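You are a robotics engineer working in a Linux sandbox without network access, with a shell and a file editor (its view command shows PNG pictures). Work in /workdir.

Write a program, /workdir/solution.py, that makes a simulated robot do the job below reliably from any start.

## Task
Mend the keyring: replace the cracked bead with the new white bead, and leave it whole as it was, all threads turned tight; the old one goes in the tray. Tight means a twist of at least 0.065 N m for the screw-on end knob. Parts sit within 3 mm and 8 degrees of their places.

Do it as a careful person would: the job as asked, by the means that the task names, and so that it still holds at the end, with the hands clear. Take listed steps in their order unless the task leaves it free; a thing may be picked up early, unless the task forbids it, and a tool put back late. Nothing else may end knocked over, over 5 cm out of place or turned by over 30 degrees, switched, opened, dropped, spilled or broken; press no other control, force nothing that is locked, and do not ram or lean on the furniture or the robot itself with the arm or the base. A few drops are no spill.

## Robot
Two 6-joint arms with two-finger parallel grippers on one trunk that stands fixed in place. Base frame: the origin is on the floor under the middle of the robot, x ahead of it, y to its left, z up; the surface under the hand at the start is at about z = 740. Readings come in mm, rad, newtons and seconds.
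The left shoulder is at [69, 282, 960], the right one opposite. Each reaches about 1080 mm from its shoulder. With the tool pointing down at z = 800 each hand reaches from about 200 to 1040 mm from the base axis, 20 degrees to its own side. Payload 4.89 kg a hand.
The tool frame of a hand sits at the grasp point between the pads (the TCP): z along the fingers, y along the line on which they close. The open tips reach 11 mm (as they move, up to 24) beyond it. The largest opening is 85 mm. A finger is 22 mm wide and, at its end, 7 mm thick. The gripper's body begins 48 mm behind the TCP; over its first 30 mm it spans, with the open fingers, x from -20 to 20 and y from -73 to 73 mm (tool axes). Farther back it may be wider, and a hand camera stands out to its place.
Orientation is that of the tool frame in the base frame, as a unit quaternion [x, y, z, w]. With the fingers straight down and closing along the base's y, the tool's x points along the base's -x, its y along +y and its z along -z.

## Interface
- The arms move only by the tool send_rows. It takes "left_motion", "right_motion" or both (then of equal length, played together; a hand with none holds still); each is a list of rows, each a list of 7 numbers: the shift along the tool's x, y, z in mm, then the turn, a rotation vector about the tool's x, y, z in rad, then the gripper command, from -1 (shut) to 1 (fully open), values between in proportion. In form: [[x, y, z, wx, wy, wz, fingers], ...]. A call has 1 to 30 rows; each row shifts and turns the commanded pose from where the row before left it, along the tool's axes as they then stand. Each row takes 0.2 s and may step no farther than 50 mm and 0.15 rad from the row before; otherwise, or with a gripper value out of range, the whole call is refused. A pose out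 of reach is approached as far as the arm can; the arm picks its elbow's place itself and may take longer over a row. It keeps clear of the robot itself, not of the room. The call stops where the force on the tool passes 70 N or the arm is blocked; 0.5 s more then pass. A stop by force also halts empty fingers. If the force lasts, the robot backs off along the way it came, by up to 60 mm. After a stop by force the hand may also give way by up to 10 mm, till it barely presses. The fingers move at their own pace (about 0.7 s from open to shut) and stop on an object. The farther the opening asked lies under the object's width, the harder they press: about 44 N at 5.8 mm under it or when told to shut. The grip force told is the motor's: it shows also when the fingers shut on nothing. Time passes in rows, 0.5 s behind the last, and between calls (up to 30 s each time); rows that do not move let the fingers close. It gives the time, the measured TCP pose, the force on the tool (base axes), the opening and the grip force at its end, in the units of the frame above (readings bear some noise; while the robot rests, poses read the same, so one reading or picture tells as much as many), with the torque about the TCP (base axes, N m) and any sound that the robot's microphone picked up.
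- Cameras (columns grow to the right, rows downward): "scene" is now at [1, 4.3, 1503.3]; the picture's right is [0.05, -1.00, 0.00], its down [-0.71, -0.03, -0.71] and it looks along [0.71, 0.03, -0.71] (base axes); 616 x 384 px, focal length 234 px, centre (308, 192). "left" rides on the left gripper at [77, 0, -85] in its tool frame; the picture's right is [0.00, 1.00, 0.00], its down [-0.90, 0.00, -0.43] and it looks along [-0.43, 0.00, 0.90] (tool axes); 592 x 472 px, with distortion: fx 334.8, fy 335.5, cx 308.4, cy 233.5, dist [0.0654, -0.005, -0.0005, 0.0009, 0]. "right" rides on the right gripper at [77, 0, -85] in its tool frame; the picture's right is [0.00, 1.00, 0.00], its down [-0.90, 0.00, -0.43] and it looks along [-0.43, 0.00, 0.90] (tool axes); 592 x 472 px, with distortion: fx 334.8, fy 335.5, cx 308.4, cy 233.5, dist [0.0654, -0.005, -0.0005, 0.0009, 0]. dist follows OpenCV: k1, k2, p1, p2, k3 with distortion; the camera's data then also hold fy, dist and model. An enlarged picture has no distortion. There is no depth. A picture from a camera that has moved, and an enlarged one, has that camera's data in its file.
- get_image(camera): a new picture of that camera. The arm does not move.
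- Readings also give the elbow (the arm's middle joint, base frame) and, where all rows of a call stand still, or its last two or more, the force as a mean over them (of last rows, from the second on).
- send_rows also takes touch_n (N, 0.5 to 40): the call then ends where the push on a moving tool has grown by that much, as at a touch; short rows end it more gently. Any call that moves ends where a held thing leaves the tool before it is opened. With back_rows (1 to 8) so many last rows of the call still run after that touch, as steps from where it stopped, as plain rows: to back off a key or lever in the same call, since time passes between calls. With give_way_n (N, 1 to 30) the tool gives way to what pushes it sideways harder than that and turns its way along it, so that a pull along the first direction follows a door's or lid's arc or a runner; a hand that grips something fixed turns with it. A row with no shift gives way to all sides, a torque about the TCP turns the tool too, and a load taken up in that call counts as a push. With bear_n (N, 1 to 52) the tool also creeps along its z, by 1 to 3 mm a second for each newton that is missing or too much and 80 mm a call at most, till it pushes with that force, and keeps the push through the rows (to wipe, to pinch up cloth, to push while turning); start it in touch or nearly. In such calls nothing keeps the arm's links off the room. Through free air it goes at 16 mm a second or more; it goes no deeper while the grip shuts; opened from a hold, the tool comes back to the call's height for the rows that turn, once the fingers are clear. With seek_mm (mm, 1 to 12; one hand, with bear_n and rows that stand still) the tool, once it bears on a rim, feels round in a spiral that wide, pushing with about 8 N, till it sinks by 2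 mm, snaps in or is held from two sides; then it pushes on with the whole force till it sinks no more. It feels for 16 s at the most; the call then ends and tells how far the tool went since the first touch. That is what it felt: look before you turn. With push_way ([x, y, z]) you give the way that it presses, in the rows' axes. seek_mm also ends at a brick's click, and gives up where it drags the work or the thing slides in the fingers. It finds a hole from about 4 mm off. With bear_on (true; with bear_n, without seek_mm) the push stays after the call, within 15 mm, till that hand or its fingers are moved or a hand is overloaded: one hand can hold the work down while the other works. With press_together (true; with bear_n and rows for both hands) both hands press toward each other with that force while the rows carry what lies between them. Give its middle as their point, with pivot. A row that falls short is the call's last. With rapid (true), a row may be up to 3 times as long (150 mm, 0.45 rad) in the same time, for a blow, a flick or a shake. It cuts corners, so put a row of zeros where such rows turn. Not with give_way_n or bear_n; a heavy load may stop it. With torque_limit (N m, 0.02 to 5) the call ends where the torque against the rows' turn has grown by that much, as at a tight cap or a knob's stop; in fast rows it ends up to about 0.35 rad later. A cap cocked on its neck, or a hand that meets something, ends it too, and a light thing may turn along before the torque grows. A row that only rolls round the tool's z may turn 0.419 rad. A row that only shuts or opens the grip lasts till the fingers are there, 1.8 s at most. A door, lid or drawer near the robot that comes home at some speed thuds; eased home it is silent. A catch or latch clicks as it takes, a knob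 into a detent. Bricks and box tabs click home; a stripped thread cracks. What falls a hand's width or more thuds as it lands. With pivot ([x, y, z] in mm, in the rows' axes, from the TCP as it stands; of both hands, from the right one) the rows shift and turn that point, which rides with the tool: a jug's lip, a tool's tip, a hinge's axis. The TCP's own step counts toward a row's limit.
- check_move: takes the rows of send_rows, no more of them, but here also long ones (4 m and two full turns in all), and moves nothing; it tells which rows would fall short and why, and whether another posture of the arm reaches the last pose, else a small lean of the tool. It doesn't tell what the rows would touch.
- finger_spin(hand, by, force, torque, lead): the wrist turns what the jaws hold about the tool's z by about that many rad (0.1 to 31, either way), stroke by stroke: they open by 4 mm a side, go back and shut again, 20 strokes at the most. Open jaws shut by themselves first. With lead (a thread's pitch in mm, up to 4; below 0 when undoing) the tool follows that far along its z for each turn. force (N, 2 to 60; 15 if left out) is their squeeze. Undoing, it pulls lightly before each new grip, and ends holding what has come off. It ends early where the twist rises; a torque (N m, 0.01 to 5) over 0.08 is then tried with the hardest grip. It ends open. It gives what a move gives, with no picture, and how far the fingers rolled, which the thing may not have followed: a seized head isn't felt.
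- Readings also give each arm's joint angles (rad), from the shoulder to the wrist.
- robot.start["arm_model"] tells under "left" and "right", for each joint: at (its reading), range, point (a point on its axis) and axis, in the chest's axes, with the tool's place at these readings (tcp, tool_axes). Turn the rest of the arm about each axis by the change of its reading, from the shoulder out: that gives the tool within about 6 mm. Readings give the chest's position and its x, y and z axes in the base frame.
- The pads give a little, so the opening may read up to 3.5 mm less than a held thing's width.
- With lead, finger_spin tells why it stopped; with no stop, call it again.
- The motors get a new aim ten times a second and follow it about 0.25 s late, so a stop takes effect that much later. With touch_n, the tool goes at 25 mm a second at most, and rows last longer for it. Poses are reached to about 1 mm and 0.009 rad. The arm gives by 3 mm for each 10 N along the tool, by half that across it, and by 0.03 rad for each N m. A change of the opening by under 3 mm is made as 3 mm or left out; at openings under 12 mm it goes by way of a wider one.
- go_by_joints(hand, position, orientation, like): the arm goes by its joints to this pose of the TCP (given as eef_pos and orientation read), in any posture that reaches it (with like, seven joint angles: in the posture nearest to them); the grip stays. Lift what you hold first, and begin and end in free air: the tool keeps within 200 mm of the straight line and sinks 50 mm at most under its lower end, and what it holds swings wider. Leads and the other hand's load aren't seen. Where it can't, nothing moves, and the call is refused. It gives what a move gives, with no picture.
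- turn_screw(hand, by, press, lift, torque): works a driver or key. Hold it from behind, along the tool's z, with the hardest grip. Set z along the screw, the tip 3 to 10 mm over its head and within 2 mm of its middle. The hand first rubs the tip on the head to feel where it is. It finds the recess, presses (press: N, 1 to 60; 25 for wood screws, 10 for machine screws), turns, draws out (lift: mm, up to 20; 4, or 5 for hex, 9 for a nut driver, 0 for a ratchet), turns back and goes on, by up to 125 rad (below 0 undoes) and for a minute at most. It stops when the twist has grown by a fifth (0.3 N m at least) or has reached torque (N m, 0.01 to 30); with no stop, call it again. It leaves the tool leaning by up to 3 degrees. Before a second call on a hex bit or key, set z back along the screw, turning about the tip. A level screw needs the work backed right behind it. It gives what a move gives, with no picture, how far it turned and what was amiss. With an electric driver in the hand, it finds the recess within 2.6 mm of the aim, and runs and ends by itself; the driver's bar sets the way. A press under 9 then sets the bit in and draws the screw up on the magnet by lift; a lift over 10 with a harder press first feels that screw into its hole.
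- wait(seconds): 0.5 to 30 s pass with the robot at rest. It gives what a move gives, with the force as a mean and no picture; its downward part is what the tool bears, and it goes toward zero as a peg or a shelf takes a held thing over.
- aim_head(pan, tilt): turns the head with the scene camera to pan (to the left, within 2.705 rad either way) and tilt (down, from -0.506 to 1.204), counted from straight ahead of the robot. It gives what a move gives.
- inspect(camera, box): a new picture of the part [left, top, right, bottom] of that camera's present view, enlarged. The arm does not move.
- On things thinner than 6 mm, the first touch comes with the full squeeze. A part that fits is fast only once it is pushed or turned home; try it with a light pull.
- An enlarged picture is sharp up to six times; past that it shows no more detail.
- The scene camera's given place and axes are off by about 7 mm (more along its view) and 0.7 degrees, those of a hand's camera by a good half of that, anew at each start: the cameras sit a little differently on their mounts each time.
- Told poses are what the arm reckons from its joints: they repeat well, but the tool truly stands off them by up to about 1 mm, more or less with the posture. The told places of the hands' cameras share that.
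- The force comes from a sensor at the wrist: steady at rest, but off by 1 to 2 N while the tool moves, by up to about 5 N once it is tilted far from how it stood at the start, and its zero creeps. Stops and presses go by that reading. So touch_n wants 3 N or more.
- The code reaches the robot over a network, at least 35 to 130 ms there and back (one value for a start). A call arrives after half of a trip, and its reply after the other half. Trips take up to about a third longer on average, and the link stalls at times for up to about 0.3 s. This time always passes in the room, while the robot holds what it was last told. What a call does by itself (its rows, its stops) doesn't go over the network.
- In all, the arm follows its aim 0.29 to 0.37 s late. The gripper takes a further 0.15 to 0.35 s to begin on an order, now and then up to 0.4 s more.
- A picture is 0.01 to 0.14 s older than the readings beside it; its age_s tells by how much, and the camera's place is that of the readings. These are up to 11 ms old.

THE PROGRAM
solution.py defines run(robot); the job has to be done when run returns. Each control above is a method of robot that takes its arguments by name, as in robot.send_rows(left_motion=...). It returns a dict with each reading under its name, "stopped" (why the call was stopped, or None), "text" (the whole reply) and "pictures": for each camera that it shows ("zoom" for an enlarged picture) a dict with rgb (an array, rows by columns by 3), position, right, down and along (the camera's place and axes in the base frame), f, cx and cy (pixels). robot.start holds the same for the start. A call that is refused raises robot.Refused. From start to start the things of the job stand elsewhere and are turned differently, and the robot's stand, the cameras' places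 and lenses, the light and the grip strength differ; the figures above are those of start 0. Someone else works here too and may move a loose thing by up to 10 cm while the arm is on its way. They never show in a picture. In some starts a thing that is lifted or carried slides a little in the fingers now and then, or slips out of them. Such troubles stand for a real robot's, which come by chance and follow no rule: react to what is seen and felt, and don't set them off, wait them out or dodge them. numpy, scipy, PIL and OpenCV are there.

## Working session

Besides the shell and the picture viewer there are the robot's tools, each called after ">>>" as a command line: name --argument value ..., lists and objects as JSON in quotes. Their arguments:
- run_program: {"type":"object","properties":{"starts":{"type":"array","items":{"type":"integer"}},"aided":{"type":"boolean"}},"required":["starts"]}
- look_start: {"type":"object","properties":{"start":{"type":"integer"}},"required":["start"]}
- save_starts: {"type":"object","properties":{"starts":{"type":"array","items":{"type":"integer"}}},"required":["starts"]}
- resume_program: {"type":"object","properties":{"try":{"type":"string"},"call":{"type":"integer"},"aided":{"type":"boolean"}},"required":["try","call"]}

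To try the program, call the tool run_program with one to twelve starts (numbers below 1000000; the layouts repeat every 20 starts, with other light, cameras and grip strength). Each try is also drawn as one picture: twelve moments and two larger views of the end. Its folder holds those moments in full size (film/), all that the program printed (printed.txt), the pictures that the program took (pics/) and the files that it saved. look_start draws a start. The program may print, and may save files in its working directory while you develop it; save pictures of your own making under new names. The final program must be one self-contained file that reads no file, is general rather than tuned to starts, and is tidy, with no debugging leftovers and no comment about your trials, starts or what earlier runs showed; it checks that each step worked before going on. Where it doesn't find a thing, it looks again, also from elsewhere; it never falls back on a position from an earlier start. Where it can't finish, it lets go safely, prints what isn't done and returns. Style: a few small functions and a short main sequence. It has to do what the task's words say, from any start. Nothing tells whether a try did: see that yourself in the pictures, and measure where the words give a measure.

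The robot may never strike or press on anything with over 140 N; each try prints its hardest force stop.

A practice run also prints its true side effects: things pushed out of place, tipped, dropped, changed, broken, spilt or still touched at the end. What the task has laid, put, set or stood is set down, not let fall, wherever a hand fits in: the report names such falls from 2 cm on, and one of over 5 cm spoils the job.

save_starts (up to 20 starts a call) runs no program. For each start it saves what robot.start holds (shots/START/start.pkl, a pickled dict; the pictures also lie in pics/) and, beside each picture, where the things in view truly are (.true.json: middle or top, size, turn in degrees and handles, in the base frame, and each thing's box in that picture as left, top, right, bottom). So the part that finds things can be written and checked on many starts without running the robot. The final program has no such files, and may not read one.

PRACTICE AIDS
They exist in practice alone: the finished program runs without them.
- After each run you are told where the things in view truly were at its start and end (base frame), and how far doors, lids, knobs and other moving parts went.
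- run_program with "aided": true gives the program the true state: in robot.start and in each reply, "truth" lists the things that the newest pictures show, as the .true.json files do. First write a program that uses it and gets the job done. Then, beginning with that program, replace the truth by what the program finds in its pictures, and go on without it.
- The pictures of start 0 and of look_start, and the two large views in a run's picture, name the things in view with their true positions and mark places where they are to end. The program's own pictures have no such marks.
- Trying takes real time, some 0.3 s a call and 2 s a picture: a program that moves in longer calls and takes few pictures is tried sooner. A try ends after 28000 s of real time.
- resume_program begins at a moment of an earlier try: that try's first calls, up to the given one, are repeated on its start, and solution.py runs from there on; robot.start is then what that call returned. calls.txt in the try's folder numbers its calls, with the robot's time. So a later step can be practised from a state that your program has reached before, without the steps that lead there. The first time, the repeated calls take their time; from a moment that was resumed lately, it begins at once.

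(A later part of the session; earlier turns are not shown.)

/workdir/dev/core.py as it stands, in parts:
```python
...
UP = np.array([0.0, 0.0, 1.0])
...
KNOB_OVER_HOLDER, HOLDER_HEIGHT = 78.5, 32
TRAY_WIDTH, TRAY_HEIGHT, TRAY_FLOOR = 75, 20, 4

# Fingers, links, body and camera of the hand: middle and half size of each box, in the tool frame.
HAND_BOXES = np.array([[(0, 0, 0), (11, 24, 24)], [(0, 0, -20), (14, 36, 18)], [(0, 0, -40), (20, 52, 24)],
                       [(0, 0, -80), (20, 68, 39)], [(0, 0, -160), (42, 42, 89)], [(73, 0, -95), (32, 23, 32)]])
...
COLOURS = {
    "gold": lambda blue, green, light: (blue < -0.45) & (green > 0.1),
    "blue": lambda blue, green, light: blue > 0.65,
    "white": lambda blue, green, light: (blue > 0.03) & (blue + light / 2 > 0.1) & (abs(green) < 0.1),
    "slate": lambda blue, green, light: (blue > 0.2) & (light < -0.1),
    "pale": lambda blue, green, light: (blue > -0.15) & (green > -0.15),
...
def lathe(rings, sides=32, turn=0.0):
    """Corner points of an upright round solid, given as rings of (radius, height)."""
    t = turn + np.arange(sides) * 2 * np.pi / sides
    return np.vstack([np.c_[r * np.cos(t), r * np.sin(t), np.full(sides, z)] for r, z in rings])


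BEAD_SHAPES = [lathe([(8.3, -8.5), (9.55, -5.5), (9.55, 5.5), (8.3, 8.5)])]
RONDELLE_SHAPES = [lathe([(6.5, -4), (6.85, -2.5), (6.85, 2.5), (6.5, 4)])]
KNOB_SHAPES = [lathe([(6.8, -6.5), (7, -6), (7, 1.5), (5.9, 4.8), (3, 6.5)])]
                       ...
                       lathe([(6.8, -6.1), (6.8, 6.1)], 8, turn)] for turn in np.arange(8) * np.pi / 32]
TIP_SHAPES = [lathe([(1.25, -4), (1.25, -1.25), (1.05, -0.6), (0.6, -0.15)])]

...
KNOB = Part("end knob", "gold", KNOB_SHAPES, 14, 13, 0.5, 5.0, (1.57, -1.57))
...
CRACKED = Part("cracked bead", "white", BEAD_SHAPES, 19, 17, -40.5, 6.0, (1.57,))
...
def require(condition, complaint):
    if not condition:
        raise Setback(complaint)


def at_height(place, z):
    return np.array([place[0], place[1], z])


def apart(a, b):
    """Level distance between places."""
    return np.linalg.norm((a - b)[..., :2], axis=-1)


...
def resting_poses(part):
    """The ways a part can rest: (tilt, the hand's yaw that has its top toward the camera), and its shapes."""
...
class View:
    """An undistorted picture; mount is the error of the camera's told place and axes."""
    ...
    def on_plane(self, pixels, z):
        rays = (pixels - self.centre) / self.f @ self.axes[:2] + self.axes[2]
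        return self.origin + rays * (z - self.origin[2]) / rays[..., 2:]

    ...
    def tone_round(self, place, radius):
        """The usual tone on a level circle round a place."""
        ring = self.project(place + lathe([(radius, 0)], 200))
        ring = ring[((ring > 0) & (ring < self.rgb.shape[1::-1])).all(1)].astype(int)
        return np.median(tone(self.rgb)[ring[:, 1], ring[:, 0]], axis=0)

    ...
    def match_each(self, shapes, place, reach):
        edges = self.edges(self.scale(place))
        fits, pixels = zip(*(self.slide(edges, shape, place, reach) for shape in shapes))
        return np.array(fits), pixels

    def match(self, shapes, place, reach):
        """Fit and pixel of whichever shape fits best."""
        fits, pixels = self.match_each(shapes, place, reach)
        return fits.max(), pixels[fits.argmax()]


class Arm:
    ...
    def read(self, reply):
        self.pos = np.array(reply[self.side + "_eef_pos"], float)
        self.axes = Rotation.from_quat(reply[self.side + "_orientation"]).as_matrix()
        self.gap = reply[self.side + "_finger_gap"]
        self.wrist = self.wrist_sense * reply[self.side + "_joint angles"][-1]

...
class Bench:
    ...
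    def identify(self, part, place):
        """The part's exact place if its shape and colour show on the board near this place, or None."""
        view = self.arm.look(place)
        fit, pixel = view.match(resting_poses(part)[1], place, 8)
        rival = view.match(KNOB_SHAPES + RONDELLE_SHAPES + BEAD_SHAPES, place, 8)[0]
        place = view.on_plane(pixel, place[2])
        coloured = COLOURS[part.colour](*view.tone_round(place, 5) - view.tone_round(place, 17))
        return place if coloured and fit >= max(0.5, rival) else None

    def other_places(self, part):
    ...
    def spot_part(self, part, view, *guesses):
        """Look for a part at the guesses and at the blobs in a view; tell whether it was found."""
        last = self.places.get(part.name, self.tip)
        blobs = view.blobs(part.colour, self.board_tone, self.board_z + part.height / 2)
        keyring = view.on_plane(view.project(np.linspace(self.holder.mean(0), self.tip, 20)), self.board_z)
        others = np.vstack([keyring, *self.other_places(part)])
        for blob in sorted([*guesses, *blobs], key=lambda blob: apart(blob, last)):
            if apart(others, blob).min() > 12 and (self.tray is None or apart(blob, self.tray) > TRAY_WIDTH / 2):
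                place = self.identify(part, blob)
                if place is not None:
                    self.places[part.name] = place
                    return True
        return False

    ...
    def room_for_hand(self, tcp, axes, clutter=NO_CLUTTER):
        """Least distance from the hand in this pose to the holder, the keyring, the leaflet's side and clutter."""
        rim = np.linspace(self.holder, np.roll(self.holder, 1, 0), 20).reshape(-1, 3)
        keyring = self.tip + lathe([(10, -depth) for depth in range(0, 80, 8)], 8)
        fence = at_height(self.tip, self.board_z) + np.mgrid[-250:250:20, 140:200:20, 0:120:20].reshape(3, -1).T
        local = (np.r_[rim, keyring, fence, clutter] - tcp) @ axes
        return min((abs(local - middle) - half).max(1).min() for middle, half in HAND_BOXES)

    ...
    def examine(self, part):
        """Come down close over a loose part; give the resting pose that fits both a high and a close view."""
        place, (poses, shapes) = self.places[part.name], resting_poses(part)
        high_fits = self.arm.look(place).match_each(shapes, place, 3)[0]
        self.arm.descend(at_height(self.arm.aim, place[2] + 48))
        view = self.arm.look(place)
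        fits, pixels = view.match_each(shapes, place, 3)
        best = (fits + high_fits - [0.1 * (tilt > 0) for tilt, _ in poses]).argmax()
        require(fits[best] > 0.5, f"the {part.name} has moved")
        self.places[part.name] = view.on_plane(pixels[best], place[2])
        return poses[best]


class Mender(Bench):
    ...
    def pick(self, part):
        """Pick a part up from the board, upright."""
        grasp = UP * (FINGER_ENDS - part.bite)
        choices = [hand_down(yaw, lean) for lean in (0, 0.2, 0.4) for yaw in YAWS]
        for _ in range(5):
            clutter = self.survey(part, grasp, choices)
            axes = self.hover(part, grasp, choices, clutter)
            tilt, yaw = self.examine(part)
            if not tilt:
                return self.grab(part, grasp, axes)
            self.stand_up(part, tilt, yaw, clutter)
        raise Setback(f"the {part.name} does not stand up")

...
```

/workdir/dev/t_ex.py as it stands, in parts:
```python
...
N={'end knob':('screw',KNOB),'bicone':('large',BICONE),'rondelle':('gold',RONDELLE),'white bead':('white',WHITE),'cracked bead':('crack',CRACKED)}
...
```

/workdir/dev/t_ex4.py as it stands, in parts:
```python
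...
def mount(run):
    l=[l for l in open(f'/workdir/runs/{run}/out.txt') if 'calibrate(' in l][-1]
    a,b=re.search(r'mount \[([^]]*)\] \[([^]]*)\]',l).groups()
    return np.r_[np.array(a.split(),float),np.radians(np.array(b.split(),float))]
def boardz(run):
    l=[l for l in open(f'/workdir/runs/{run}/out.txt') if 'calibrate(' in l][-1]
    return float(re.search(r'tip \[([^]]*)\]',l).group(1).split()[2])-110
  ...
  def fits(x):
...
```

```bash
cd /workdir && python - <<'E'
s=open('dev/core.py').read()
def rep(a,b):
    global s
    assert s.count(a)==1,(s.count(a),a)
    s=s.replace(a,b)
rep('''TIP_SHAPES = [''','''HOLE_SHAPES = [lathe([(1.8, 0)])]
TIP_SHAPES = [''')
rep('''TRAY_WIDTH, TRAY_HEIGHT, TRAY_FLOOR = 75, 20, 4
''','''TRAY_WIDTH, TRAY_HEIGHT, TRAY_FLOOR = 75, 20, 4
LEAFLET_SIDE = 140  # this far left of the keyring the board has ended, and the leaflet may stand
LEAST_FIT = 0.43  # how well a loose part's outline must fit the picture
''')
rep('np.mgrid[-250:250:20, 140:200:20, 0:120:20].reshape(3, -1).T','np.mgrid[-250:250:20, LEAFLET_SIDE:200:20, :120:20].T')
rep('np.r_[rim, keyring, fence, clutter]','np.r_[rim, keyring, fence.reshape(-1, 3), clutter]')
rep('''        rival = view.match(KNOB_SHAPES + RONDELLE_SHAPES + BEAD_SHAPES, place, 8)[0]
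        place = view.on_plane(pixel, place[2])
        coloured = COLOURS[part.colour](*view.tone_round(place, 5) - view.tone_round(place, 17))
        return place if coloured and fit >= max(0.5, rival) else None
''','''        if fit < LEAST_FIT or fit < view.match(KNOB_SHAPES + RONDELLE_SHAPES + BEAD_SHAPES, place, 8)[0]:
            return None
        place = view.on_plane(pixel, place[2])
        return place if COLOURS[part.colour](*view.tone_round(place, 5) - view.tone_round(place, 17)) else None
''')
rep('''            if apart(others, blob).min() > 12 and (self.tray is None or apart(blob, self.tray) > TRAY_WIDTH / 2):
''','''            in_tray = self.tray is not None and apart(blob, self.tray) < TRAY_WIDTH / 2
            if apart(others, blob).min() > 12 and blob[1] < self.tip[1] + LEAFLET_SIDE and not in_tray:
''')
rep('''        best = (fits + high_fits - [0.1 * (tilt > 0) for tilt, _ in poses]).argmax()
        require(fits[best] > 0.5, f"the {part.name} has moved")
''','''        upright = np.array(poses)[:, 0] == 0
        top = view.on_plane(pixels[fits[upright].argmax()], place[2]) + UP * part.height / 2
        hole_on_top = 0.1 if part is KNOB else 2 * view.match(HOLE_SHAPES, top, 1.2)[0] - 0.8
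        best = (fits + high_fits + hole_on_top * upright).argmax()
        require(fits[best] > LEAST_FIT, f"the {part.name} has moved")
''')
rep('''            if not tilt:
''','''            if not tilt or part is CRACKED:
''')
rep('"""Pick a part up from the board, upright."""','"""Pick a part up from the board; one that goes back on the bar is first stood on its end."""')
open('dev/core.py','w').write(s)
E
cd dev && cat > t_ex5.py <<'E'
from t_ex4 import *
R={}
for d in D:
    part=N[d['name']][1]; poses,shapes=resting_poses(part); m=mount(d['run'])
    hv,view=[View(p,m) for p in d['pics']]; place=at_height(d['c'],boardz(d['run'])+part.height/2)
    high=hv.match_each(shapes,place,3)[0]; fits,pixels=view.match_each(shapes,place,3)
    upright = np.array(poses)[:, 0] == 0
    top = view.on_plane(pixels[fits[upright].argmax()], place[2]) + UP * part.height / 2
    h = 0.1 if part is KNOB else 2 * view.match(HOLE_SHAPES, top, 1.2)[0] - 0.8
    t=fits+high+h*upright
    R.setdefault((d['name'],d['tilt']%180>0),[]).append((t[upright].max()-t[~upright].max(),fits[t.argmax()]))
for k,r in sorted(R.items()):
    r=np.array(r); print(k,len(r),'margin',np.sort(r[:,0])[[0,1,len(r)//2,-2,-1]],'fit min',r[:,1].min().round(2))
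E
python t_ex5.py
```

```text
('bicone', False) 28 margin [0.47 0.61 0.83 1.02 1.03] fit min 0.65
('bicone', True) 34 margin [-1.04 -0.94 -0.61 -0.32 -0.29] fit min 0.66
('cracked bead', True) 6 margin [-1.   -0.99 -0.95 -0.94 -0.83] fit min 0.5
('end knob', False) 19 margin [0.54 0.54 0.6  0.65 0.66] fit min 0.79
('end knob', True) 33 margin [-0.6  -0.59 -0.44 -0.16 -0.15] fit min 0.69
('rondelle', False) 19 margin [0.72 0.8  1.   1.1  1.28] fit min 0.81
('rondelle', True) 7 margin [-0.74 -0.7  -0.67 -0.63 -0.41] fit min 0.61
('white bead', False) 19 margin [1.25 1.27 1.43 1.53 1.54] fit min 0.77
('white bead', True) 4 margin [-1.14 -1.13 -1.1  -1.1  -1.  ] fit min 0.5
```

```bash
cd /workdir && cat dev/core.py dev/debug.py > solution.py && python -c "import solution" && cp dev/core.py dev/core_v3.py
```

```text
(no output)
```

>>> run_program --starts '[100,101,102,103,104,105,106,107,108,109,110,111]' --aided true

```text
start 100: the program ran to its end; ended at 559 s after 340 calls; force stops 0; side effects: none; picture: runs/020_start100/film.png
truly, at the start (base frame, mm): white bead middle [647.0, -73.0, 756.0], turned -19.0 degrees; tray top [902.0, -3.0, 752.0], turned 0.0 degrees; keyring leaflet middle [698.0, 271.0, 873.0], turned 1.0 degrees; green bead middle [602.0, -58.0, 756.0], turned 0.0 degrees; yellow bead middle [577.0, -3.0, 756.0], turned 0.0 degrees; mending board middle [752.0, -38.0, 747.0], turned 0.0 degrees; slotted keyring holder middle [752.0, 2.0, 764.0], turned 0.0 degrees
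truly, at the end (base frame, mm): keyring bar middle [751.0, 2.0, 805.0], turned 1.0 degrees; large blue bicone middle [751.0, 2.0, 792.0], turned 1.0 degrees; gold rondelle middle [751.0, 2.0, 805.0], turned 1.0 degrees; white bead middle [751.0, 2.0, 817.0], turned -24.0 degrees; gold rondelle middle [750.0, 2.0, 830.0], turned 2.0 degrees; large blue bicone middle [751.0, 2.0, 843.0], turned 1.0 degrees; screw-on end knob middle [751.0, 2.0, 858.0], turned 119.0 degrees; cracked bead middle [897.0, -3.0, 760.0], turned 27.0 degrees; tray top [902.0, -3.0, 752.0], turned 0.0 degrees; green bead middle [602.0, -58.0, 756.0], turned 0.0 degrees; yellow bead middle [577.0, -3.0, 756.0], turned 0.0 degrees; slotted keyring holder middle [752.0, 2.0, 764.0], turned 0.0 degrees; mending board middle [752.0, -38.0, 747.0], turned 0.0 degrees; tray middle [902.0, -3.0, 758.0], turned 0.0 degrees; keyring leaflet middle [698.0, 271.0, 873.0], turned 1.0 degrees
The keyring is mended and the cracked bead is in the tray.

start 101: the program ran to its end; ended at 566 s after 363 calls; force stops 0; side effects: none; picture: runs/020_start101/film.png
truly, at the start (base frame, mm): keyring bar middle [802.0, 52.0, 805.0], turned 0.0 degrees; large blue bicone middle [802.0, 52.0, 792.0], turned 0.0 degrees; gold rondelle middle [802.0, 52.0, 805.0], turned 0.0 degrees; white bead middle [710.0, 4.0, 756.0], turned 135.0 degrees; gold rondelle middle [802.0, 52.0, 830.0], turned 0.0 degrees; large blue bicone middle [802.0, 52.0, 843.0], turned 0.0 degrees; screw-on end knob middle [802.0, 52.0, 858.0], turned 0.0 degrees; cracked bead middle [802.0, 52.0, 817.0], turned 0.0 degrees; tray top [952.0, 47.0, 752.0], turned 0.0 degrees; keyring leaflet middle [827.0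, 298.0, 873.0], turned 4.0 degrees; green bead middle [652.0, -8.0, 756.0], turned 0.0 degrees; yellow bead middle [627.0, 47.0, 756.0], turned 0.0 degrees
truly, at the end (base frame, mm): keyring bar middle [803.0, 52.0, 805.0], turned -2.0 degrees; large blue bicone middle [803.0, 52.0, 792.0], turned -2.0 degrees; gold rondelle middle [803.0, 52.0, 805.0], turned -2.0 degrees; white bead middle [803.0, 52.0, 817.0], turned 131.0 degrees; gold rondelle middle [803.0, 52.0, 830.0], turned -1.0 degrees; large blue bicone middle [803.0, 52.0, 843.0], turned 0.0 degrees; screw-on end knob middle [803.0, 52.0, 858.0], turned 148.0 degrees; cracked bead middle [955.0, 46.0, 760.0], turned 35.0 degrees; tray top [952.0, 47.0, 752.0], turned 0.0 degrees; green bead middle [652.0, -8.0, 756.0], turned 0.0 degrees; yellow bead middle [627.0, 47.0, 756.0], turned 0.0 degrees; slotted keyring holder middle [802.0, 52.0, 764.0], turned 0.0 degrees; mending board middle [802.0, 12.0, 747.0], turned 0.0 degrees; tray middle [952.0, 47.0, 758.0], turned 0.0 degrees; keyring leaflet middle [827.0, 298.0, 873.0], turned 4.0 degrees
Trying again: the end knob has moved.
The keyring is mended and the cracked bead is in the tray.

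start 102: the program ran to its end; ended at 550 s after 341 calls; force stops 0; side effects: none; picture: runs/020_start102/film.png
truly, at the start (base frame, mm): keyring bar middle [752.0, 2.0, 805.0], turned 0.0 degrees; large blue bicone middle [752.0, 2.0, 792.0], turned 0.0 degrees; gold rondelle middle [752.0, 2.0, 805.0], turned 0.0 degrees; white bead middle [561.0, -51.0, 756.0], turned -37.0 degrees; gold rondelle middle [752.0, 2.0, 830.0], turned 0.0 degrees; large blue bicone middle [752.0, 2.0, 843.0], turned 0.0 degrees; screw-on end knob middle [752.0, 2.0, 858.0], turned 0.0 degrees; cracked bead middle [752.0, 2.0, 817.0], turned 0.0 degrees; tray top [902.0, -3.0, 752.0], turned 0.0 degrees; keyring leaflet middle [795.0, 269.0, 873.0], turned 8.0 degrees; yellow bead middle [577.0, -3.0, 756.0], turned 0.0 degrees; slotted keyring holder middle [752.0, 2.0, 764.0], turned 0.0 degrees; green bead middle [602.0, -58.0, 756.0], turned 0.0 degrees
truly, at the end (base frame, mm): keyring bar middle [751.0, 2.0, 805.0], turned -1.0 degrees; large blue bicone middle [751.0, 2.0, 792.0], turned -1.0 degrees; gold rondelle middle [751.0, 2.0, 805.0], turned -1.0 degrees; white bead middle [752.0, 2.0, 817.0], turned -39.0 degrees; gold rondelle middle [751.0, 2.0, 830.0], turned 0.0 degrees; large blue bicone middle [751.0, 2.0, 843.0], turned 2.0 degrees; screw-on end knob middle [751.0, 2.0, 858.0], turned 131.0 degrees; cracked bead middle [900.0, -5.0, 760.0], turned 15.0 degrees; tray top [902.0, -3.0, 752.0], turned 0.0 degrees; green bead middle [602.0, -58.0, 756.0], turned 0.0 degrees; yellow bead middle [577.0, -3.0, 756.0], turned 0.0 degrees; slotted keyring holder middle [752.0, 2.0, 764.0], turned 0.0 degrees; mending board middle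 [752.0, -38.0, 747.0], turned 0.0 degrees; tray middle [902.0, -3.0, 758.0], turned 0.0 degrees; keyring leaflet middle [795.0, 269.0, 873.0], turned 8.0 degrees
The keyring is mended and the cracked bead is in the tray.

start 103: the program ran to its end; ended at 653 s after 409 calls; force stops 0; side effects: none; picture: runs/020_start103/film.png
truly, at the start (base frame, mm): keyring bar middle [752.0, 2.0, 805.0], turned 0.0 degrees; large blue bicone middle [752.0, 2.0, 792.0], turned 0.0 degrees; gold rondelle middle [752.0, 2.0, 805.0], turned 0.0 degrees; white bead middle [627.0, -3.0, 756.0], turned 0.0 degrees; cracked bead middle [752.0, 2.0, 817.0], turned 0.0 degrees; tray top [902.0, -3.0, 752.0], turned 0.0 degrees; keyring leaflet middle [694.0, 265.0, 873.0], turned 13.0 degrees; green bead middle [602.0, -58.0, 756.0], turned 0.0 degrees; yellow bead middle [577.0, -3.0, 756.0], turned 0.0 degrees; slotted keyring holder middle [752.0, 2.0, 764.0], turned 0.0 degrees
truly, at the end (base frame, mm): keyring bar middle [751.0, 2.0, 805.0], turned -1.0 degrees; large blue bicone middle [751.0, 2.0, 792.0], turned -2.0 degrees; gold rondelle middle [751.0, 2.0, 805.0], turned -2.0 degrees; white bead middle [750.0, 2.0, 817.0], turned 8.0 degrees; gold rondelle middle [750.0, 2.0, 830.0], turned -1.0 degrees; large blue bicone middle [751.0, 2.0, 843.0], turned 63.0 degrees; screw-on end knob middle [751.0, 2.0, 858.0], turned 139.0 degrees; cracked bead middle [900.0, -3.0, 760.0], turned 57.0 degrees; tray top [902.0, -3.0, 752.0], turned 0.0 degrees; green bead middle [602.0, -58.0, 756.0], turned 0.0 degrees; yellow bead middle [577.0, -3.0, 756.0], turned 0.0 degrees; slotted keyring holder middle [752.0, 2.0, 764.0], turned 0.0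 degrees; mending board middle [752.0, -38.0, 747.0], turned 0.0 degrees; keyring leaflet middle [694.0, 265.0, 873.0], turned 13.0 degrees; tray middle [902.0, -3.0, 758.0], turned 0.0 degrees
Trying again: the bicone has moved.
The keyring is mended and the cracked bead is in the tray.

start 104: the program ran to its end; ended at 538 s after 352 calls; force stops 0; side effects: none; picture: runs/020_start104/film.png
truly, at the start (base frame, mm): keyring bar middle [802.0, 52.0, 805.0], turned 0.0 degrees; large blue bicone middle [802.0, 52.0, 792.0], turned 0.0 degrees; gold rondelle middle [802.0, 52.0, 805.0], turned 0.0 degrees; white bead middle [703.0, -52.0, 756.0], turned -115.0 degrees; gold rondelle middle [802.0, 52.0, 830.0], turned 0.0 degrees; large blue bicone middle [802.0, 52.0, 843.0], turned 0.0 degrees; screw-on end knob middle [802.0, 52.0, 858.0], turned 0.0 degrees; cracked bead middle [802.0, 52.0, 817.0], turned 0.0 degrees; tray top [952.0, 47.0, 752.0], turned 0.0 degrees; keyring leaflet middle [750.0, 287.0, 873.0], turned -3.0 degrees; green bead middle [652.0, -8.0, 756.0], turned 0.0 degrees; yellow bead middle [627.0, 47.0, 756.0], turned 0.0 degrees; mending board middle [802.0, 12.0, 747.0], turned 0.0 degrees; slotted keyring holder middle [802.0, 52.0, 764.0], turned 0.0 degrees
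truly, at the end (base frame, mm): keyring bar middle [801.0, 52.0, 805.0], turned 2.0 degrees; large blue bicone middle [802.0, 52.0, 792.0], turned 2.0 degrees; gold rondelle middle [802.0, 52.0, 805.0], turned 2.0 degrees; white bead middle [801.0, 52.0, 817.0], turned -113.0 degrees; gold rondelle middle [801.0, 52.0, 830.0], turned 3.0 degrees; large blue bicone middle [801.0, 52.0, 843.0], turned 3.0 degrees; screw-on end knob middle [801.0, 52.0, 858.0], turned 124.0 degrees; cracked bead middle [954.0, 49.0, 760.0], turned 55.0 degrees; tray top [952.0, 47.0, 752.0], turned 0.0 degrees; green bead middle [652.0, -8.0, 756.0], turned 0.0 degrees; yellow bead middle [627.0, 47.0, 756.0], turned 0.0 degrees; slotted keyring holder middle [802.0, 52.0, 764.0], turned 0.0 degrees; mending board middle [802.0, 12.0, 747.0], turned 0.0 degrees; keyring leaflet middle [750.0, 287.0, 873.0], turned -3.0 degrees; tray middle [952.0, 47.0, 758.0], turned 0.0 degrees
The keyring is mended and the cracked bead is in the tray.

start 105: the program ran to its end; ended at 554 s after 351 calls; force stops 0; side effects: none; picture: runs/020_start105/film.png
truly, at the start (base frame, mm): keyring bar middle [802.0, 52.0, 805.0], turned 0.0 degrees; large blue bicone middle [802.0, 52.0, 792.0], turned 0.0 degrees; gold rondelle middle [802.0, 52.0, 805.0], turned 0.0 degrees; white bead middle [598.0, 3.0, 756.0], turned -59.0 degrees; gold rondelle middle [802.0, 52.0, 830.0], turned 0.0 degrees; large blue bicone middle [802.0, 52.0, 843.0], turned 0.0 degrees; screw-on end knob middle [802.0, 52.0, 858.0], turned 0.0 degrees; cracked bead middle [802.0, 52.0, 817.0], turned 0.0 degrees; tray top [952.0, 47.0, 752.0], turned 0.0 degrees; keyring leaflet middle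 [729.0, 315.0, 873.0], turned -3.0 degrees; green bead middle [652.0, -8.0, 756.0], turned 0.0 degrees; yellow bead middle [627.0, 47.0, 756.0], turned 0.0 degrees; mending board middle [802.0, 12.0, 747.0], turned 0.0 degrees; slotted keyring holder middle [802.0, 52.0, 764.0], turned 0.0 degrees
truly, at the end (base frame, mm): keyring bar middle [801.0, 52.0, 805.0], turned 1.0 degrees; large blue bicone middle [801.0, 52.0, 792.0], turned 0.0 degrees; gold rondelle middle [801.0, 52.0, 805.0], turned 0.0 degrees; white bead middle [801.0, 53.0, 817.0], turned -62.0 degrees; gold rondelle middle [801.0, 53.0, 830.0], turned 2.0 degrees; large blue bicone middle [801.0, 53.0, 843.0], turned 2.0 degrees; screw-on end knob middle [801.0, 52.0, 858.0], turned 128.0 degrees; cracked bead middle [956.0, 46.0, 760.0], turned 37.0 degrees; tray top [952.0, 47.0, 752.0], turned 0.0 degrees; green bead middle [652.0, -8.0, 756.0], turned 0.0 degrees; yellow bead middle [627.0, 47.0, 756.0], turned 0.0 degrees; slotted keyring holder middle [802.0, 52.0, 764.0], turned 0.0 degrees; mending board middle [802.0, 12.0, 747.0], turned 0.0 degrees; tray middle [952.0, 47.0, 758.0], turned 0.0 degrees; keyring leaflet middle [729.0, 315.0, 873.0], turned -3.0 degrees
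The keyring is mended and the cracked bead is in the tray.

start 106: the program ran to its end; ended at 648 s after 442 calls; force stops 0; side effects: none; picture: runs/020_start106/film.png
truly, at the start (base frame, mm): keyring bar middle [852.0, 52.0, 805.0], turned 0.0 degrees; large blue bicone middle [852.0, 52.0, 792.0], turned 0.0 degrees; white bead middle [743.0, -26.0, 756.0], turned -47.0 degrees; large blue bicone middle [852.0, 52.0, 843.0], turned 0.0 degrees; cracked bead middle [852.0, 52.0, 817.0], turned 0.0 degrees; tray top [1002.0, 47.0, 752.0], turned 0.0 degrees; keyring leaflet middle [892.0, 288.0, 873.0], turned 5.0 degrees; yellow bead middle [677.0, 47.0, 756.0], turned 0.0 degrees; green bead middle [702.0, -8.0, 756.0], turned 0.0 degrees
truly, at the end (base frame, mm): keyring bar middle [852.0, 52.0, 805.0], turned 0.0 degrees; large blue bicone middle [853.0, 52.0, 792.0], turned 0.0 degrees; gold rondelle middle [853.0, 51.0, 805.0], turned 0.0 degrees; white bead middle [852.0, 52.0, 817.0], turned -49.0 degrees; gold rondelle middle [852.0, 52.0, 830.0], turned -3.0 degrees; large blue bicone middle [852.0, 52.0, 843.0], turned 4.0 degrees; screw-on end knob middle [852.0, 52.0, 858.0], turned 158.0 degrees; cracked bead middle [1005.0, 47.0, 760.0], turned 17.0 degrees; tray top [1002.0, 47.0, 752.0], turned 0.0 degrees; yellow bead middle [677.0, 47.0, 756.0], turned 0.0 degrees; slotted keyring holder middle [852.0, 52.0, 764.0], turned 0.0 degrees; green bead middle [702.0, -8.0, 756.0], turned 0.0 degrees; keyring leaflet middle [892.0, 288.0, 873.0], turned 5.0 degrees; mending board middle [852.0, 12.0, 747.0], turned 0.0 degrees; tray middle [1002.0, 47.0, 758.0], turned 0.0 degrees
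Trying again: the end knob is not between the fingers.
The call 356 stopped in row 4 (left hand): the held thing left the tool; the commanded pose is now the measured one []
Trying again: stopped in row 4 (left hand): the held thing left the tool; the commanded pose is now the measured one.
The keyring is mended and the cracked bead is in the tray.

start 107: the program ran to its end; ended at 572 s after 364 calls; force stops 0; side effects: none; picture: runs/020_start107/film.png
truly, at the start (base frame, mm): keyring bar middle [752.0, 2.0, 805.0], turned 0.0 degrees; large blue bicone middle [752.0, 2.0, 792.0], turned 0.0 degrees; gold rondelle middle [752.0, 2.0, 805.0], turned 0.0 degrees; white bead middle [594.0, -92.0, 756.0], turned -7.0 degrees; gold rondelle middle [752.0, 2.0, 830.0], turned 0.0 degrees; large blue bicone middle [752.0, 2.0, 843.0], turned 0.0 degrees; screw-on end knob middle [752.0, 2.0, 858.0], turned 0.0 degrees; cracked bead middle [752.0, 2.0, 817.0], turned 0.0 degrees; tray top [902.0, -3.0, 752.0], turned 0.0 degrees; keyring leaflet middle [660.0, 235.0, 873.0], turned 1.0 degrees; green bead middle [602.0, -58.0, 756.0], turned 0.0 degrees; mending board middle [752.0, -38.0, 747.0], turned 0.0 degrees; slotted keyring holder middle [752.0, 2.0, 764.0], turned 0.0 degrees; yellow bead middle [577.0, -3.0, 756.0], turned 0.0 degrees; tray middle [902.0, -3.0, 758.0], turned 0.0 degrees
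truly, at the end (base frame, mm): keyring bar middle [751.0, 2.0, 805.0], turned 2.0 degrees; large blue bicone middle [751.0, 2.0, 792.0], turned 2.0 degrees; gold rondelle middle [751.0, 2.0, 805.0], turned 2.0 degrees; white bead middle [751.0, 3.0, 817.0], turned -2.0 degrees; gold rondelle middle [751.0, 2.0, 830.0], turned 16.0 degrees; large blue bicone middle [751.0, 3.0, 843.0], turned 3.0 degrees; screw-on end knob middle [751.0, 2.0, 858.0], turned 119.0 degrees; cracked bead middle [899.0, -5.0, 760.0], turned 39.0 degrees; tray top [902.0, -3.0, 752.0], turned 0.0 degrees; green bead middle [602.0, -58.0, 756.0], turned 0.0 degrees; yellow bead middle [577.0, -3.0, 756.0], turned 0.0 degrees; slotted keyring holder middle [752.0, 2.0, 764.0], turned 0.0 degrees; mending board middle [752.0, -38.0, 747.0], turned 0.0 degrees; keyring leaflet middle [660.0, 235.0, 873.0], turned 1.0 degrees; tray middle [902.0, -3.0, 758.0], turned 0.0 degrees
Trying again: the rondelle has moved.
The keyring is mended and the cracked bead is in the tray.

start 108: the program ran to its end; ended at 542 s after 339 calls; force stops 0; side effects: none; picture: runs/020_start108/film.png
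truly, at the start (base frame, mm): keyring bar middle [752.0, 2.0, 805.0], turned 0.0 degrees; large blue bicone middle [752.0, 2.0, 792.0], turned 0.0 degrees; gold rondelle middle [752.0, 2.0, 805.0], turned 0.0 degrees; white bead middle [661.0, -93.0, 756.0], turned -138.0 degrees; gold rondelle middle [752.0, 2.0, 830.0], turned 0.0 degrees; large blue bicone middle [752.0, 2.0, 843.0], turned 0.0 degrees; screw-on end knob middle [752.0, 2.0, 858.0], turned 0.0 degrees; cracked bead middle [752.0, 2.0, 817.0], turned 0.0 degrees; tray top [902.0, -3.0, 752.0], turned 0.0 degrees; green bead middle [602.0, -58.0, 756.0], turned 0.0 degrees; keyring leaflet middle [825.0, 234.0, 873.0], turned -2.0 degrees; mending board middle [752.0, -38.0, 747.0], turned 0.0 degrees; slotted keyring holder middle [752.0, 2.0, 764.0], turned 0.0 degrees; yellow bead middle [577.0, -3.0, 756.0], turned 0.0 degrees; tray middle [902.0, -3.0, 758.0], turned 0.0 degrees
truly, at the end (base frame, mm): keyring bar middle [751.0, 2.0, 805.0], turned -1.0 degrees; large blue bicone middle [751.0, 2.0, 792.0], turned -1.0 degrees; gold rondelle middle [751.0, 2.0, 805.0], turned -1.0 degrees; white bead middle [751.0, 2.0, 817.0], turned -141.0 degrees; gold rondelle middle [751.0, 2.0, 830.0], turned -1.0 degrees; large blue bicone middle [751.0, 2.0, 843.0], turned -2.0 degrees; screw-on end knob middle [751.0, 2.0, 858.0], turned 135.0 degrees; cracked bead middle [900.0, -4.0, 760.0], turned 41.0 degrees; tray top [902.0, -3.0, 752.0], turned 0.0 degrees; green bead middle [602.0, -58.0, 756.0], turned 0.0 degrees; yellow bead middle [577.0, -3.0, 756.0], turned 0.0 degrees; slotted keyring holder middle [752.0, 2.0, 764.0], turned 0.0 degrees; mending board middle [752.0, -38.0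, 747.0], turned 0.0 degrees; tray middle [902.0, -3.0, 758.0], turned 0.0 degrees; keyring leaflet middle [825.0, 234.0, 873.0], turned -2.0 degrees
The keyring is mended and the cracked bead is in the tray.

start 109: the program ran to its end; ended at 542 s after 334 calls; force stops 0; side effects: none; picture: runs/020_start109/film.png
truly, at the start (base frame, mm): keyring bar middle [752.0, 2.0, 805.0], turned 0.0 degrees; large blue bicone middle [752.0, 2.0, 792.0], turned 0.0 degrees; gold rondelle middle [752.0, 2.0, 805.0], turned 0.0 degrees; white bead middle [559.0, -71.0, 756.0], turned 79.0 degrees; gold rondelle middle [752.0, 2.0, 830.0], turned 0.0 degrees; cracked bead middle [752.0, 2.0, 817.0], turned 0.0 degrees; tray top [902.0, -3.0, 752.0], turned 0.0 degrees; keyring leaflet middle [663.0, 249.0, 873.0], turned 6.0 degrees; slotted keyring holder middle [752.0, 2.0, 764.0], turned 0.0 degrees; yellow bead middle [577.0, -3.0, 756.0], turned 0.0 degrees; green bead middle [602.0, -58.0, 756.0], turned 0.0 degrees; mending board middle [752.0, -38.0, 747.0], turned 0.0 degrees
truly, at the end (base frame, mm): keyring bar middle [751.0, 2.0, 805.0], turned 0.0 degrees; large blue bicone middle [751.0, 2.0, 792.0], turned 0.0 degrees; gold rondelle middle [751.0, 2.0, 805.0], turned 0.0 degrees; white bead middle [751.0, 3.0, 817.0], turned 76.0 degrees; gold rondelle middle [750.0, 3.0, 830.0], turned 0.0 degrees; large blue bicone middle [751.0, 2.0, 843.0], turned 0.0 degrees; screw-on end knob middle [751.0, 2.0, 858.0], turned 118.0 degrees; cracked bead middle [896.0, -5.0, 760.0], turned 36.0 degrees; tray top [902.0, -3.0, 752.0], turned 0.0 degrees; green bead middle [602.0, -58.0, 756.0], turned 0.0 degrees; yellow bead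 middle [577.0, -3.0, 756.0], turned 0.0 degrees; slotted keyring holder middle [752.0, 2.0, 764.0], turned 0.0 degrees; mending board middle [752.0, -38.0, 747.0], turned 0.0 degrees; keyring leaflet middle [663.0, 249.0, 873.0], turned 6.0 degrees; tray middle [902.0, -3.0, 758.0], turned 0.0 degrees
The keyring is mended and the cracked bead is in the tray.

start 110: the program ran to its end; ended at 551 s after 352 calls; force stops 0; side effects: none; picture: runs/020_start110/film.png
truly, at the start (base frame, mm): keyring bar middle [802.0, 52.0, 805.0], turned 0.0 degrees; large blue bicone middle [802.0, 52.0, 792.0], turned 0.0 degrees; gold rondelle middle [802.0, 52.0, 805.0], turned 0.0 degrees; white bead middle [697.0, 10.0, 756.0], turned -175.0 degrees; gold rondelle middle [802.0, 52.0, 830.0], turned 0.0 degrees; large blue bicone middle [802.0, 52.0, 843.0], turned 0.0 degrees; screw-on end knob middle [802.0, 52.0, 858.0], turned 0.0 degrees; cracked bead middle [802.0, 52.0, 817.0], turned 0.0 degrees; tray top [952.0, 47.0, 752.0], turned 0.0 degrees; keyring leaflet middle [727.0, 312.0, 873.0], turned -5.0 degrees; yellow bead middle [627.0, 47.0, 756.0], turned 0.0 degrees; slotted keyring holder middle [802.0, 52.0, 764.0], turned 0.0 degrees; green bead middle [652.0, -8.0, 756.0], turned 0.0 degrees; mending board middle [802.0, 12.0, 747.0], turned 0.0 degrees
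truly, at the end (base frame, mm): keyring bar middle [801.0, 52.0, 805.0], turned 0.0 degrees; large blue bicone middle [801.0, 53.0, 792.0], turned 0.0 degrees; gold rondelle middle [801.0, 53.0, 805.0], turned 0.0 degrees; white bead middle [801.0, 53.0, 817.0], turned -166.0 degrees; gold rondelle middle [801.0, 53.0, 830.0], turned 0.0 degrees; large blue bicone middle [801.0, 52.0, 843.0], turned 37.0 degrees; screw-on end knob middle [801.0, 52.0, 858.0], turned 133.0 degrees; cracked bead middle [954.0, 49.0, 760.0], turned 38.0 degrees; tray top [952.0, 47.0, 752.0], turned 0.0 degrees; green bead middle [652.0, -8.0, 756.0], turned 0.0 degrees; yellow bead middle [627.0, 47.0, 756.0], turned 0.0 degrees; slotted keyring holder middle [802.0, 52.0, 764.0], turned 0.0 degrees; mending board middle [802.0, 12.0, 747.0], turned 0.0 degrees; keyring leaflet middle [727.0, 312.0, 873.0], turned -5.0 degrees; tray middle [952.0, 47.0, 758.0], turned 0.0 degrees
The keyring is mended and the cracked bead is in the tray.

start 111: the program ran to its end; ended at 576 s after 369 calls; force stops 0; side effects: none; picture: runs/020_start111/film.png
truly, at the start (base frame, mm): keyring bar middle [752.0, 2.0, 805.0], turned 0.0 degrees; large blue bicone middle [752.0, 2.0, 792.0], turned 0.0 degrees; gold rondelle middle [752.0, 2.0, 805.0], turned 0.0 degrees; white bead middle [650.0, -92.0, 756.0], turned -119.0 degrees; gold rondelle middle [752.0, 2.0, 830.0], turned 0.0 degrees; large blue bicone middle [752.0, 2.0, 843.0], turned 0.0 degrees; screw-on end knob middle [752.0, 2.0, 858.0], turned 0.0 degrees; cracked bead middle [752.0, 2.0, 817.0], turned 0.0 degrees; tray top [902.0, -3.0, 752.0], turned 0.0 degrees; keyring leaflet middle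 [635.0, 239.0, 873.0], turned 1.0 degrees; yellow bead middle [577.0, -3.0, 756.0], turned 0.0 degrees; slotted keyring holder middle [752.0, 2.0, 764.0], turned 0.0 degrees; green bead middle [602.0, -58.0, 756.0], turned 0.0 degrees; mending board middle [752.0, -38.0, 747.0], turned 0.0 degrees
truly, at the end (base frame, mm): keyring bar middle [752.0, 2.0, 805.0], turned 2.0 degrees; large blue bicone middle [752.0, 2.0, 792.0], turned 2.0 degrees; gold rondelle middle [752.0, 2.0, 805.0], turned 2.0 degrees; white bead middle [751.0, 2.0, 817.0], turned -116.0 degrees; gold rondelle middle [751.0, 2.0, 830.0], turned 22.0 degrees; large blue bicone middle [751.0, 2.0, 843.0], turned 1.0 degrees; screw-on end knob middle [752.0, 2.0, 858.0], turned 118.0 degrees; cracked bead middle [901.0, -4.0, 760.0], turned 40.0 degrees; tray top [902.0, -3.0, 752.0], turned 0.0 degrees; green bead middle [602.0, -58.0, 756.0], turned 0.0 degrees; yellow bead middle [577.0, -3.0, 756.0], turned 0.0 degrees; slotted keyring holder middle [752.0, 2.0, 764.0], turned 0.0 degrees; mending board middle [752.0, -38.0, 747.0], turned 0.0 degrees; keyring leaflet middle [635.0, 239.0, 873.0], turned 1.0 degrees; tray middle [902.0, -3.0, 758.0], turned 0.0 degrees
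Trying again: the rondelle has slid in the fingers.
The keyring is mended and the cracked bead is in the tray.
```

```bash
cd /workdir && for d in runs/020_*; do echo -n "$d: "; grep "stroke(" $d/out.txt | tail -3 | sed 's/ *stroke(\([^,]*\),.*) -> \([^ ]*\) .*M \[[^,]*,[^,]*, \([^]]*\)\].*yaw \([-0-9.]*\).*/(\1 \2 M\3 y\4)/' | tr '\n' ' '; echo; done; n=$(grep -n "not between" runs/020_start106/out.txt | cut -d: -f1); sed -n "$((n-16)),$((n+110))p" runs/020_start106/out.txt | grep "examine\|close_on\|^T\|stand_up\|feel_down" | sed 's/res \[[^]]*\] //; s/tip \[[^]]*\] //; s/  */ /g' | cut -c1-200; echo; n=$(grep -n "has slid" runs/020_start111/out.txt | cut -d: -f1); sed -n "$((n-22)),$((n+45))p" runs/020_start111/out.txt | grep "examine\|close_on\|^T\|check_grasp\|lower" | sed 's/res \[[^]]*\] //; s/tip \[[^]]*\] //; s/  */ /g' | cut -c1-200
```

```text
runs/020_start100: (-1.10 0.55 M0.01 y144.0) (-1.10 0.53 M0.0 y124.0) (-1.10 0.09 M0.01 y119.0) 
runs/020_start101: (-2.80 5.04 M-0.01 y-167.0) (-1.10 0.62 M0.02 y162.0) (-1.10 0.24 M0.02 y148.0) 
runs/020_start102: (-2.80 4.54 M-0.04 y-156.0) (-1.10 1.17 M-0.01 y138.0) (-1.10 0.40 M-0.02 y130.0) 
runs/020_start103: (-2.80 4.83 M-0.04 y176.0) (-1.10 0.59 M0.01 y142.0) (-1.10 0.24 M0.01 y139.0) 
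runs/020_start104: (-2.80 5.03 M-0.04 y168.0) (-1.10 0.61 M0.01 y133.0) (-1.10 0.15 M0.0 y124.0) 
runs/020_start105: (-2.80 4.76 M-0.06 y-172.0) (-1.10 1.13 M-0.02 y132.0) (-1.10 0.07 M-0.01 y128.0) 
runs/020_start106: (-2.80 5.54 M-0.01 y-154.0) (-1.10 0.72 M-0.02 y166.0) (-1.10 0.12 M-0.01 y158.0) 
runs/020_start107: (-2.80 5.08 M-0.01 y-180.0) (-1.10 1.26 M-0.01 y124.0) (-1.10 0.10 M0.0 y119.0) 
runs/020_start108: (-2.80 5.07 M-0.06 y-179.0) (-1.10 0.95 M0.0 y141.0) (-1.10 0.32 M-0.01 y135.0) 
runs/020_start109: (-2.80 4.90 M-0.06 y-171.0) (-1.10 1.24 M0.0 y124.0) (-1.10 0.11 M0.01 y118.0) 
runs/020_start110: (-2.80 4.94 M-0.05 y-171.0) (-1.10 1.04 M0.0 y137.0) (-1.10 0.11 M0.0 y133.0) 
runs/020_start111: (-2.80 5.19 M-0.07 y163.0) (-1.10 0.67 M-0.01 y124.0) (-1.10 0.12 M0.01 y118.0) 
 examine(end knob) -> (0,0) t=442.6 #318 pos [775. 12.3 802.6] gap 30.1 grasp [ 0.05 -1.81 18. ] TRUE [775.0, 14.0, 755.0] yaw -105.0 tilt 0
 feel_down(764.60) -> True t=447.7 #320 pos [775.2 12.5 771.5] F [0.0, -0.1, 0.7]
 close_on(end knob,[775.04 12.09 754.4 ],<-0.00,0.00>) -> ! t=452.3 #323 pos [775.2 12.5 772.2] gap 10.1 grasp [ 0.05 -1.81 18. ] TRUE [835.0, 5.0, 755.0] yaw -101.0 tilt 0
Trying again: the end knob is not between the fingers.
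 examine(end knob) -> (0,0) t=475.9 #350 pos [833.9 2.1 803.2] gap 30.1 grasp [ 0.05 -1.81 18. ] TRUE [835.0, 5.0, 755.0] yaw -101.0 tilt 0
 feel_down(764.60) -> True t=480.4 #352 pos [834.5 3.3 774.1] F [0.0, -0.2, 1.3]
 close_on(end knob,[834.58 3. 754.4 ],<1.50,0.00>) -> None t=485.4 #355 pos [834.5 2.3 774.9] gap 14.0 grasp [-0.73 -0. 20.5 ] TRUE [835.0, 5.0, 755.0] yaw -102.0 tilt 0
The call 356 stopped in row 4 (left hand): the held thing left the tool; the commanded pose is now the measured one []
Trying again: stopped in row 4 (left hand): the held thing left the tool; the commanded pose is now the measured one.
 examine(end knob) -> (0,0) t=504.1 #372 pos [833.7 1.3 802.2] gap 30.1 grasp [-0.73 -0. 20.5 ] TRUE [835.0, 3.0, 755.0] yaw -108.0 tilt 0
 feel_down(764.60) -> True t=508.5 #374 pos [834.1 1.3 774.3] F [0.2, -0.3, 1.0]
 close_on(end knob,[834.03 1.57 754.4 ],<1.50,0.00>) -> None t=512.9 #377 pos [834.1 1.7 775.1] gap 13.6 grasp [-0.01 0. 20.7 ] TRUE [834.0, 3.0, 755.0] yaw -109.0 tilt 1
 feel_down(879.10) -> True t=523.1 #383 pos [850.8 50.5 881.4] F [0.1, -0.4, 0.8]

 examine(rondelle) -> (0,0) t=320.7 #214 pos [ 776.8 -122.3 800.2] gap 30.5 grasp [ 0.27 0.15 17.4 ] TRUE [777.0, -122.0, 752.0] yaw 2.0 tilt 0
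 close_on(rondelle,[ 776.96 -121.96 751.6 ],<-0.00,0.00>) -> None t=330.1 #219 pos [ 776.9 -121.8 772.1] gap 14.3 grasp [ 0.06 -0. 20.5 ] TRUE [777.0, -122.0, 753.0] yaw 3.0 tilt 7
 check_grasp(rondelle) -> [-3.82 -0.09 0.02] t=334.1 #223 pos [752.3 3.5 904.8] gap 14.3 grasp [ 0.06 -0. 20.5 ] TRUE [753.0, 3.0, 888.0] yaw 14.0 tilt 16
Trying again: the rondelle has slid in the fingers.
 lower([ 774.51 -129.98 751.6 ]) -> -0.10 t=345.8 #229 pos [ 774.7 -129.7 772. ] gap 14.0 grasp [ 0.06 -0. 20.5 ] TRUE [752.0, 2.0, 805.0] yaw 2.0 tilt 0
 examine(rondelle) -> (0,0) t=362.6 #243 pos [ 776.7 -130.6 800.4] gap 30.0 grasp [ 0.06 -0. 20.5 ] TRUE [775.0, -130.0, 752.0] yaw 29.0 tilt 0
 close_on(rondelle,[ 775.64 -130.18 751.6 ],<-0.00,0.00>) -> None t=371.8 #248 pos [ 775.5 -130. 772.1] gap 12.7 grasp [-0.02 -0. 20.5 ] TRUE [775.0, -130.0, 753.0] yaw 22.0 tilt 1
 check_grasp(rondelle) -> [-0.26 0.35 -0. ] t=375.8 #252 pos [751.1 2.6 905.1] gap 12.7 grasp [-0.02 -0. 20.5 ] TRUE [750.0, 3.0, 886.0] yaw 22.0 tilt 1
 lower([751.91 2.26 829.6 ]) -> -0.80 t=387.1 #256 pos [752. 2.4 849.3] gap 12.7 grasp [-0.15 0.35 20.5 ] TRUE [752.0, 2.0, 805.0] yaw 2.0 tilt 0
```

View /workdir/runs/020_start106/film.png

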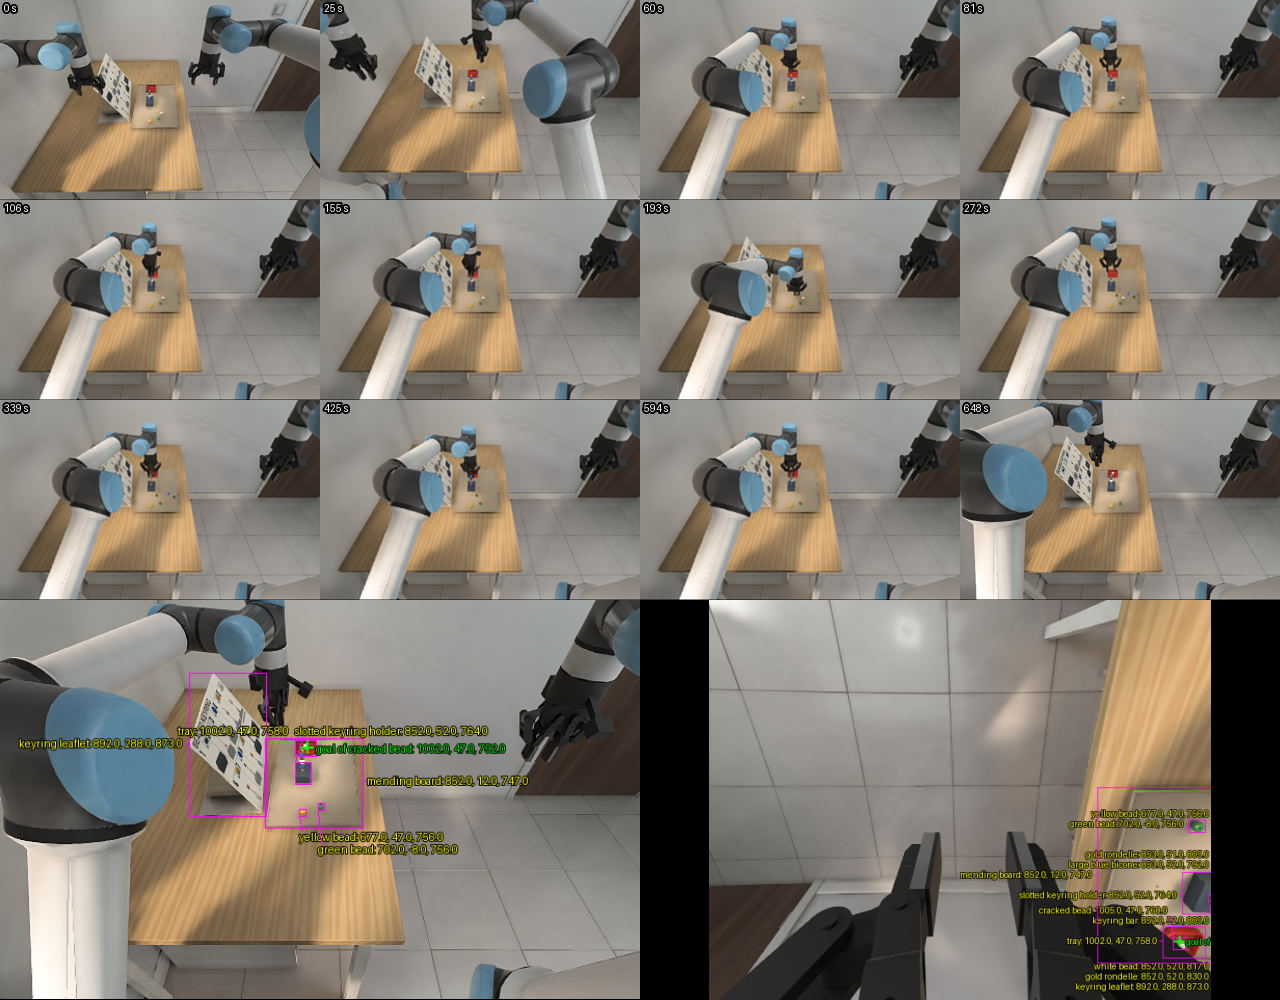

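```bash
cd /workdir && tail -12 runs/020_start106/calls.txt | cut -c1-160; grep "stroke(" runs/020_start106/out.txt | tail -1 | cut -c1-200; cat > dev/e8.py <<'E'
import numpy as np
SIDE='left'
def run(robot):
    def send(rows):
        return robot.send_rows(**{SIDE+'_motion':rows})
    def yaw(r): return [t['yaw'] for t in r.get('truth',[]) if t['name'].startswith(('screw','keyring bar','slotted'))]
    for sense in (1,-1):
        send([[0]*6+[-0.45]]*3); r=send([[0,0,0,0,0,0.2*sense,-0.45]]+[[0]*6+[-0.45]]*3); free=r[SIDE+'_torque'][2]
        r=send([[0]*6+[-1]]*4); print('free',free,'gripped',r[SIDE+'_torque'][2],r[SIDE+'_finger_gap'],yaw(r))
        out=[]
        for i in range(12):
            r=send([[0,0,0,0,0,0.03*sense,-1]]+[[0]*6+[-1]]*2); out.append(f"{r[SIDE+'_torque'][2]} {yaw(r)}")
        print('; '.join(out))
    send([[0]*6+[-0.3]]*3)
E
cp dev/e8.py solution.py
```

```text
431 633.2 s send_rows
432 634.9 s send_rows
433 635.9 s send_rows
434 637.1 s send_rows
435 638.9 s send_rows
436 640.6 s send_rows
437 641.5 s send_rows
438 643.3 s send_rows
439 643.4 s inspect
440 644.4 s send_rows
441 646.1 s send_rows
442 647.9 s send_rows
 stroke(-1.10,1.10,0) -> 0.12 t=637.1 #434 M [0.0, -0.04, -0.01] pos [849.7  50.4 876.5] res [0. 0. 0.] gap 14.0 tip [850.19  49.6  857.9 ] grasp [-0.04  0.48 20.7 ] TRUE [852.0, 53.0, 858.0] yaw 158.
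```

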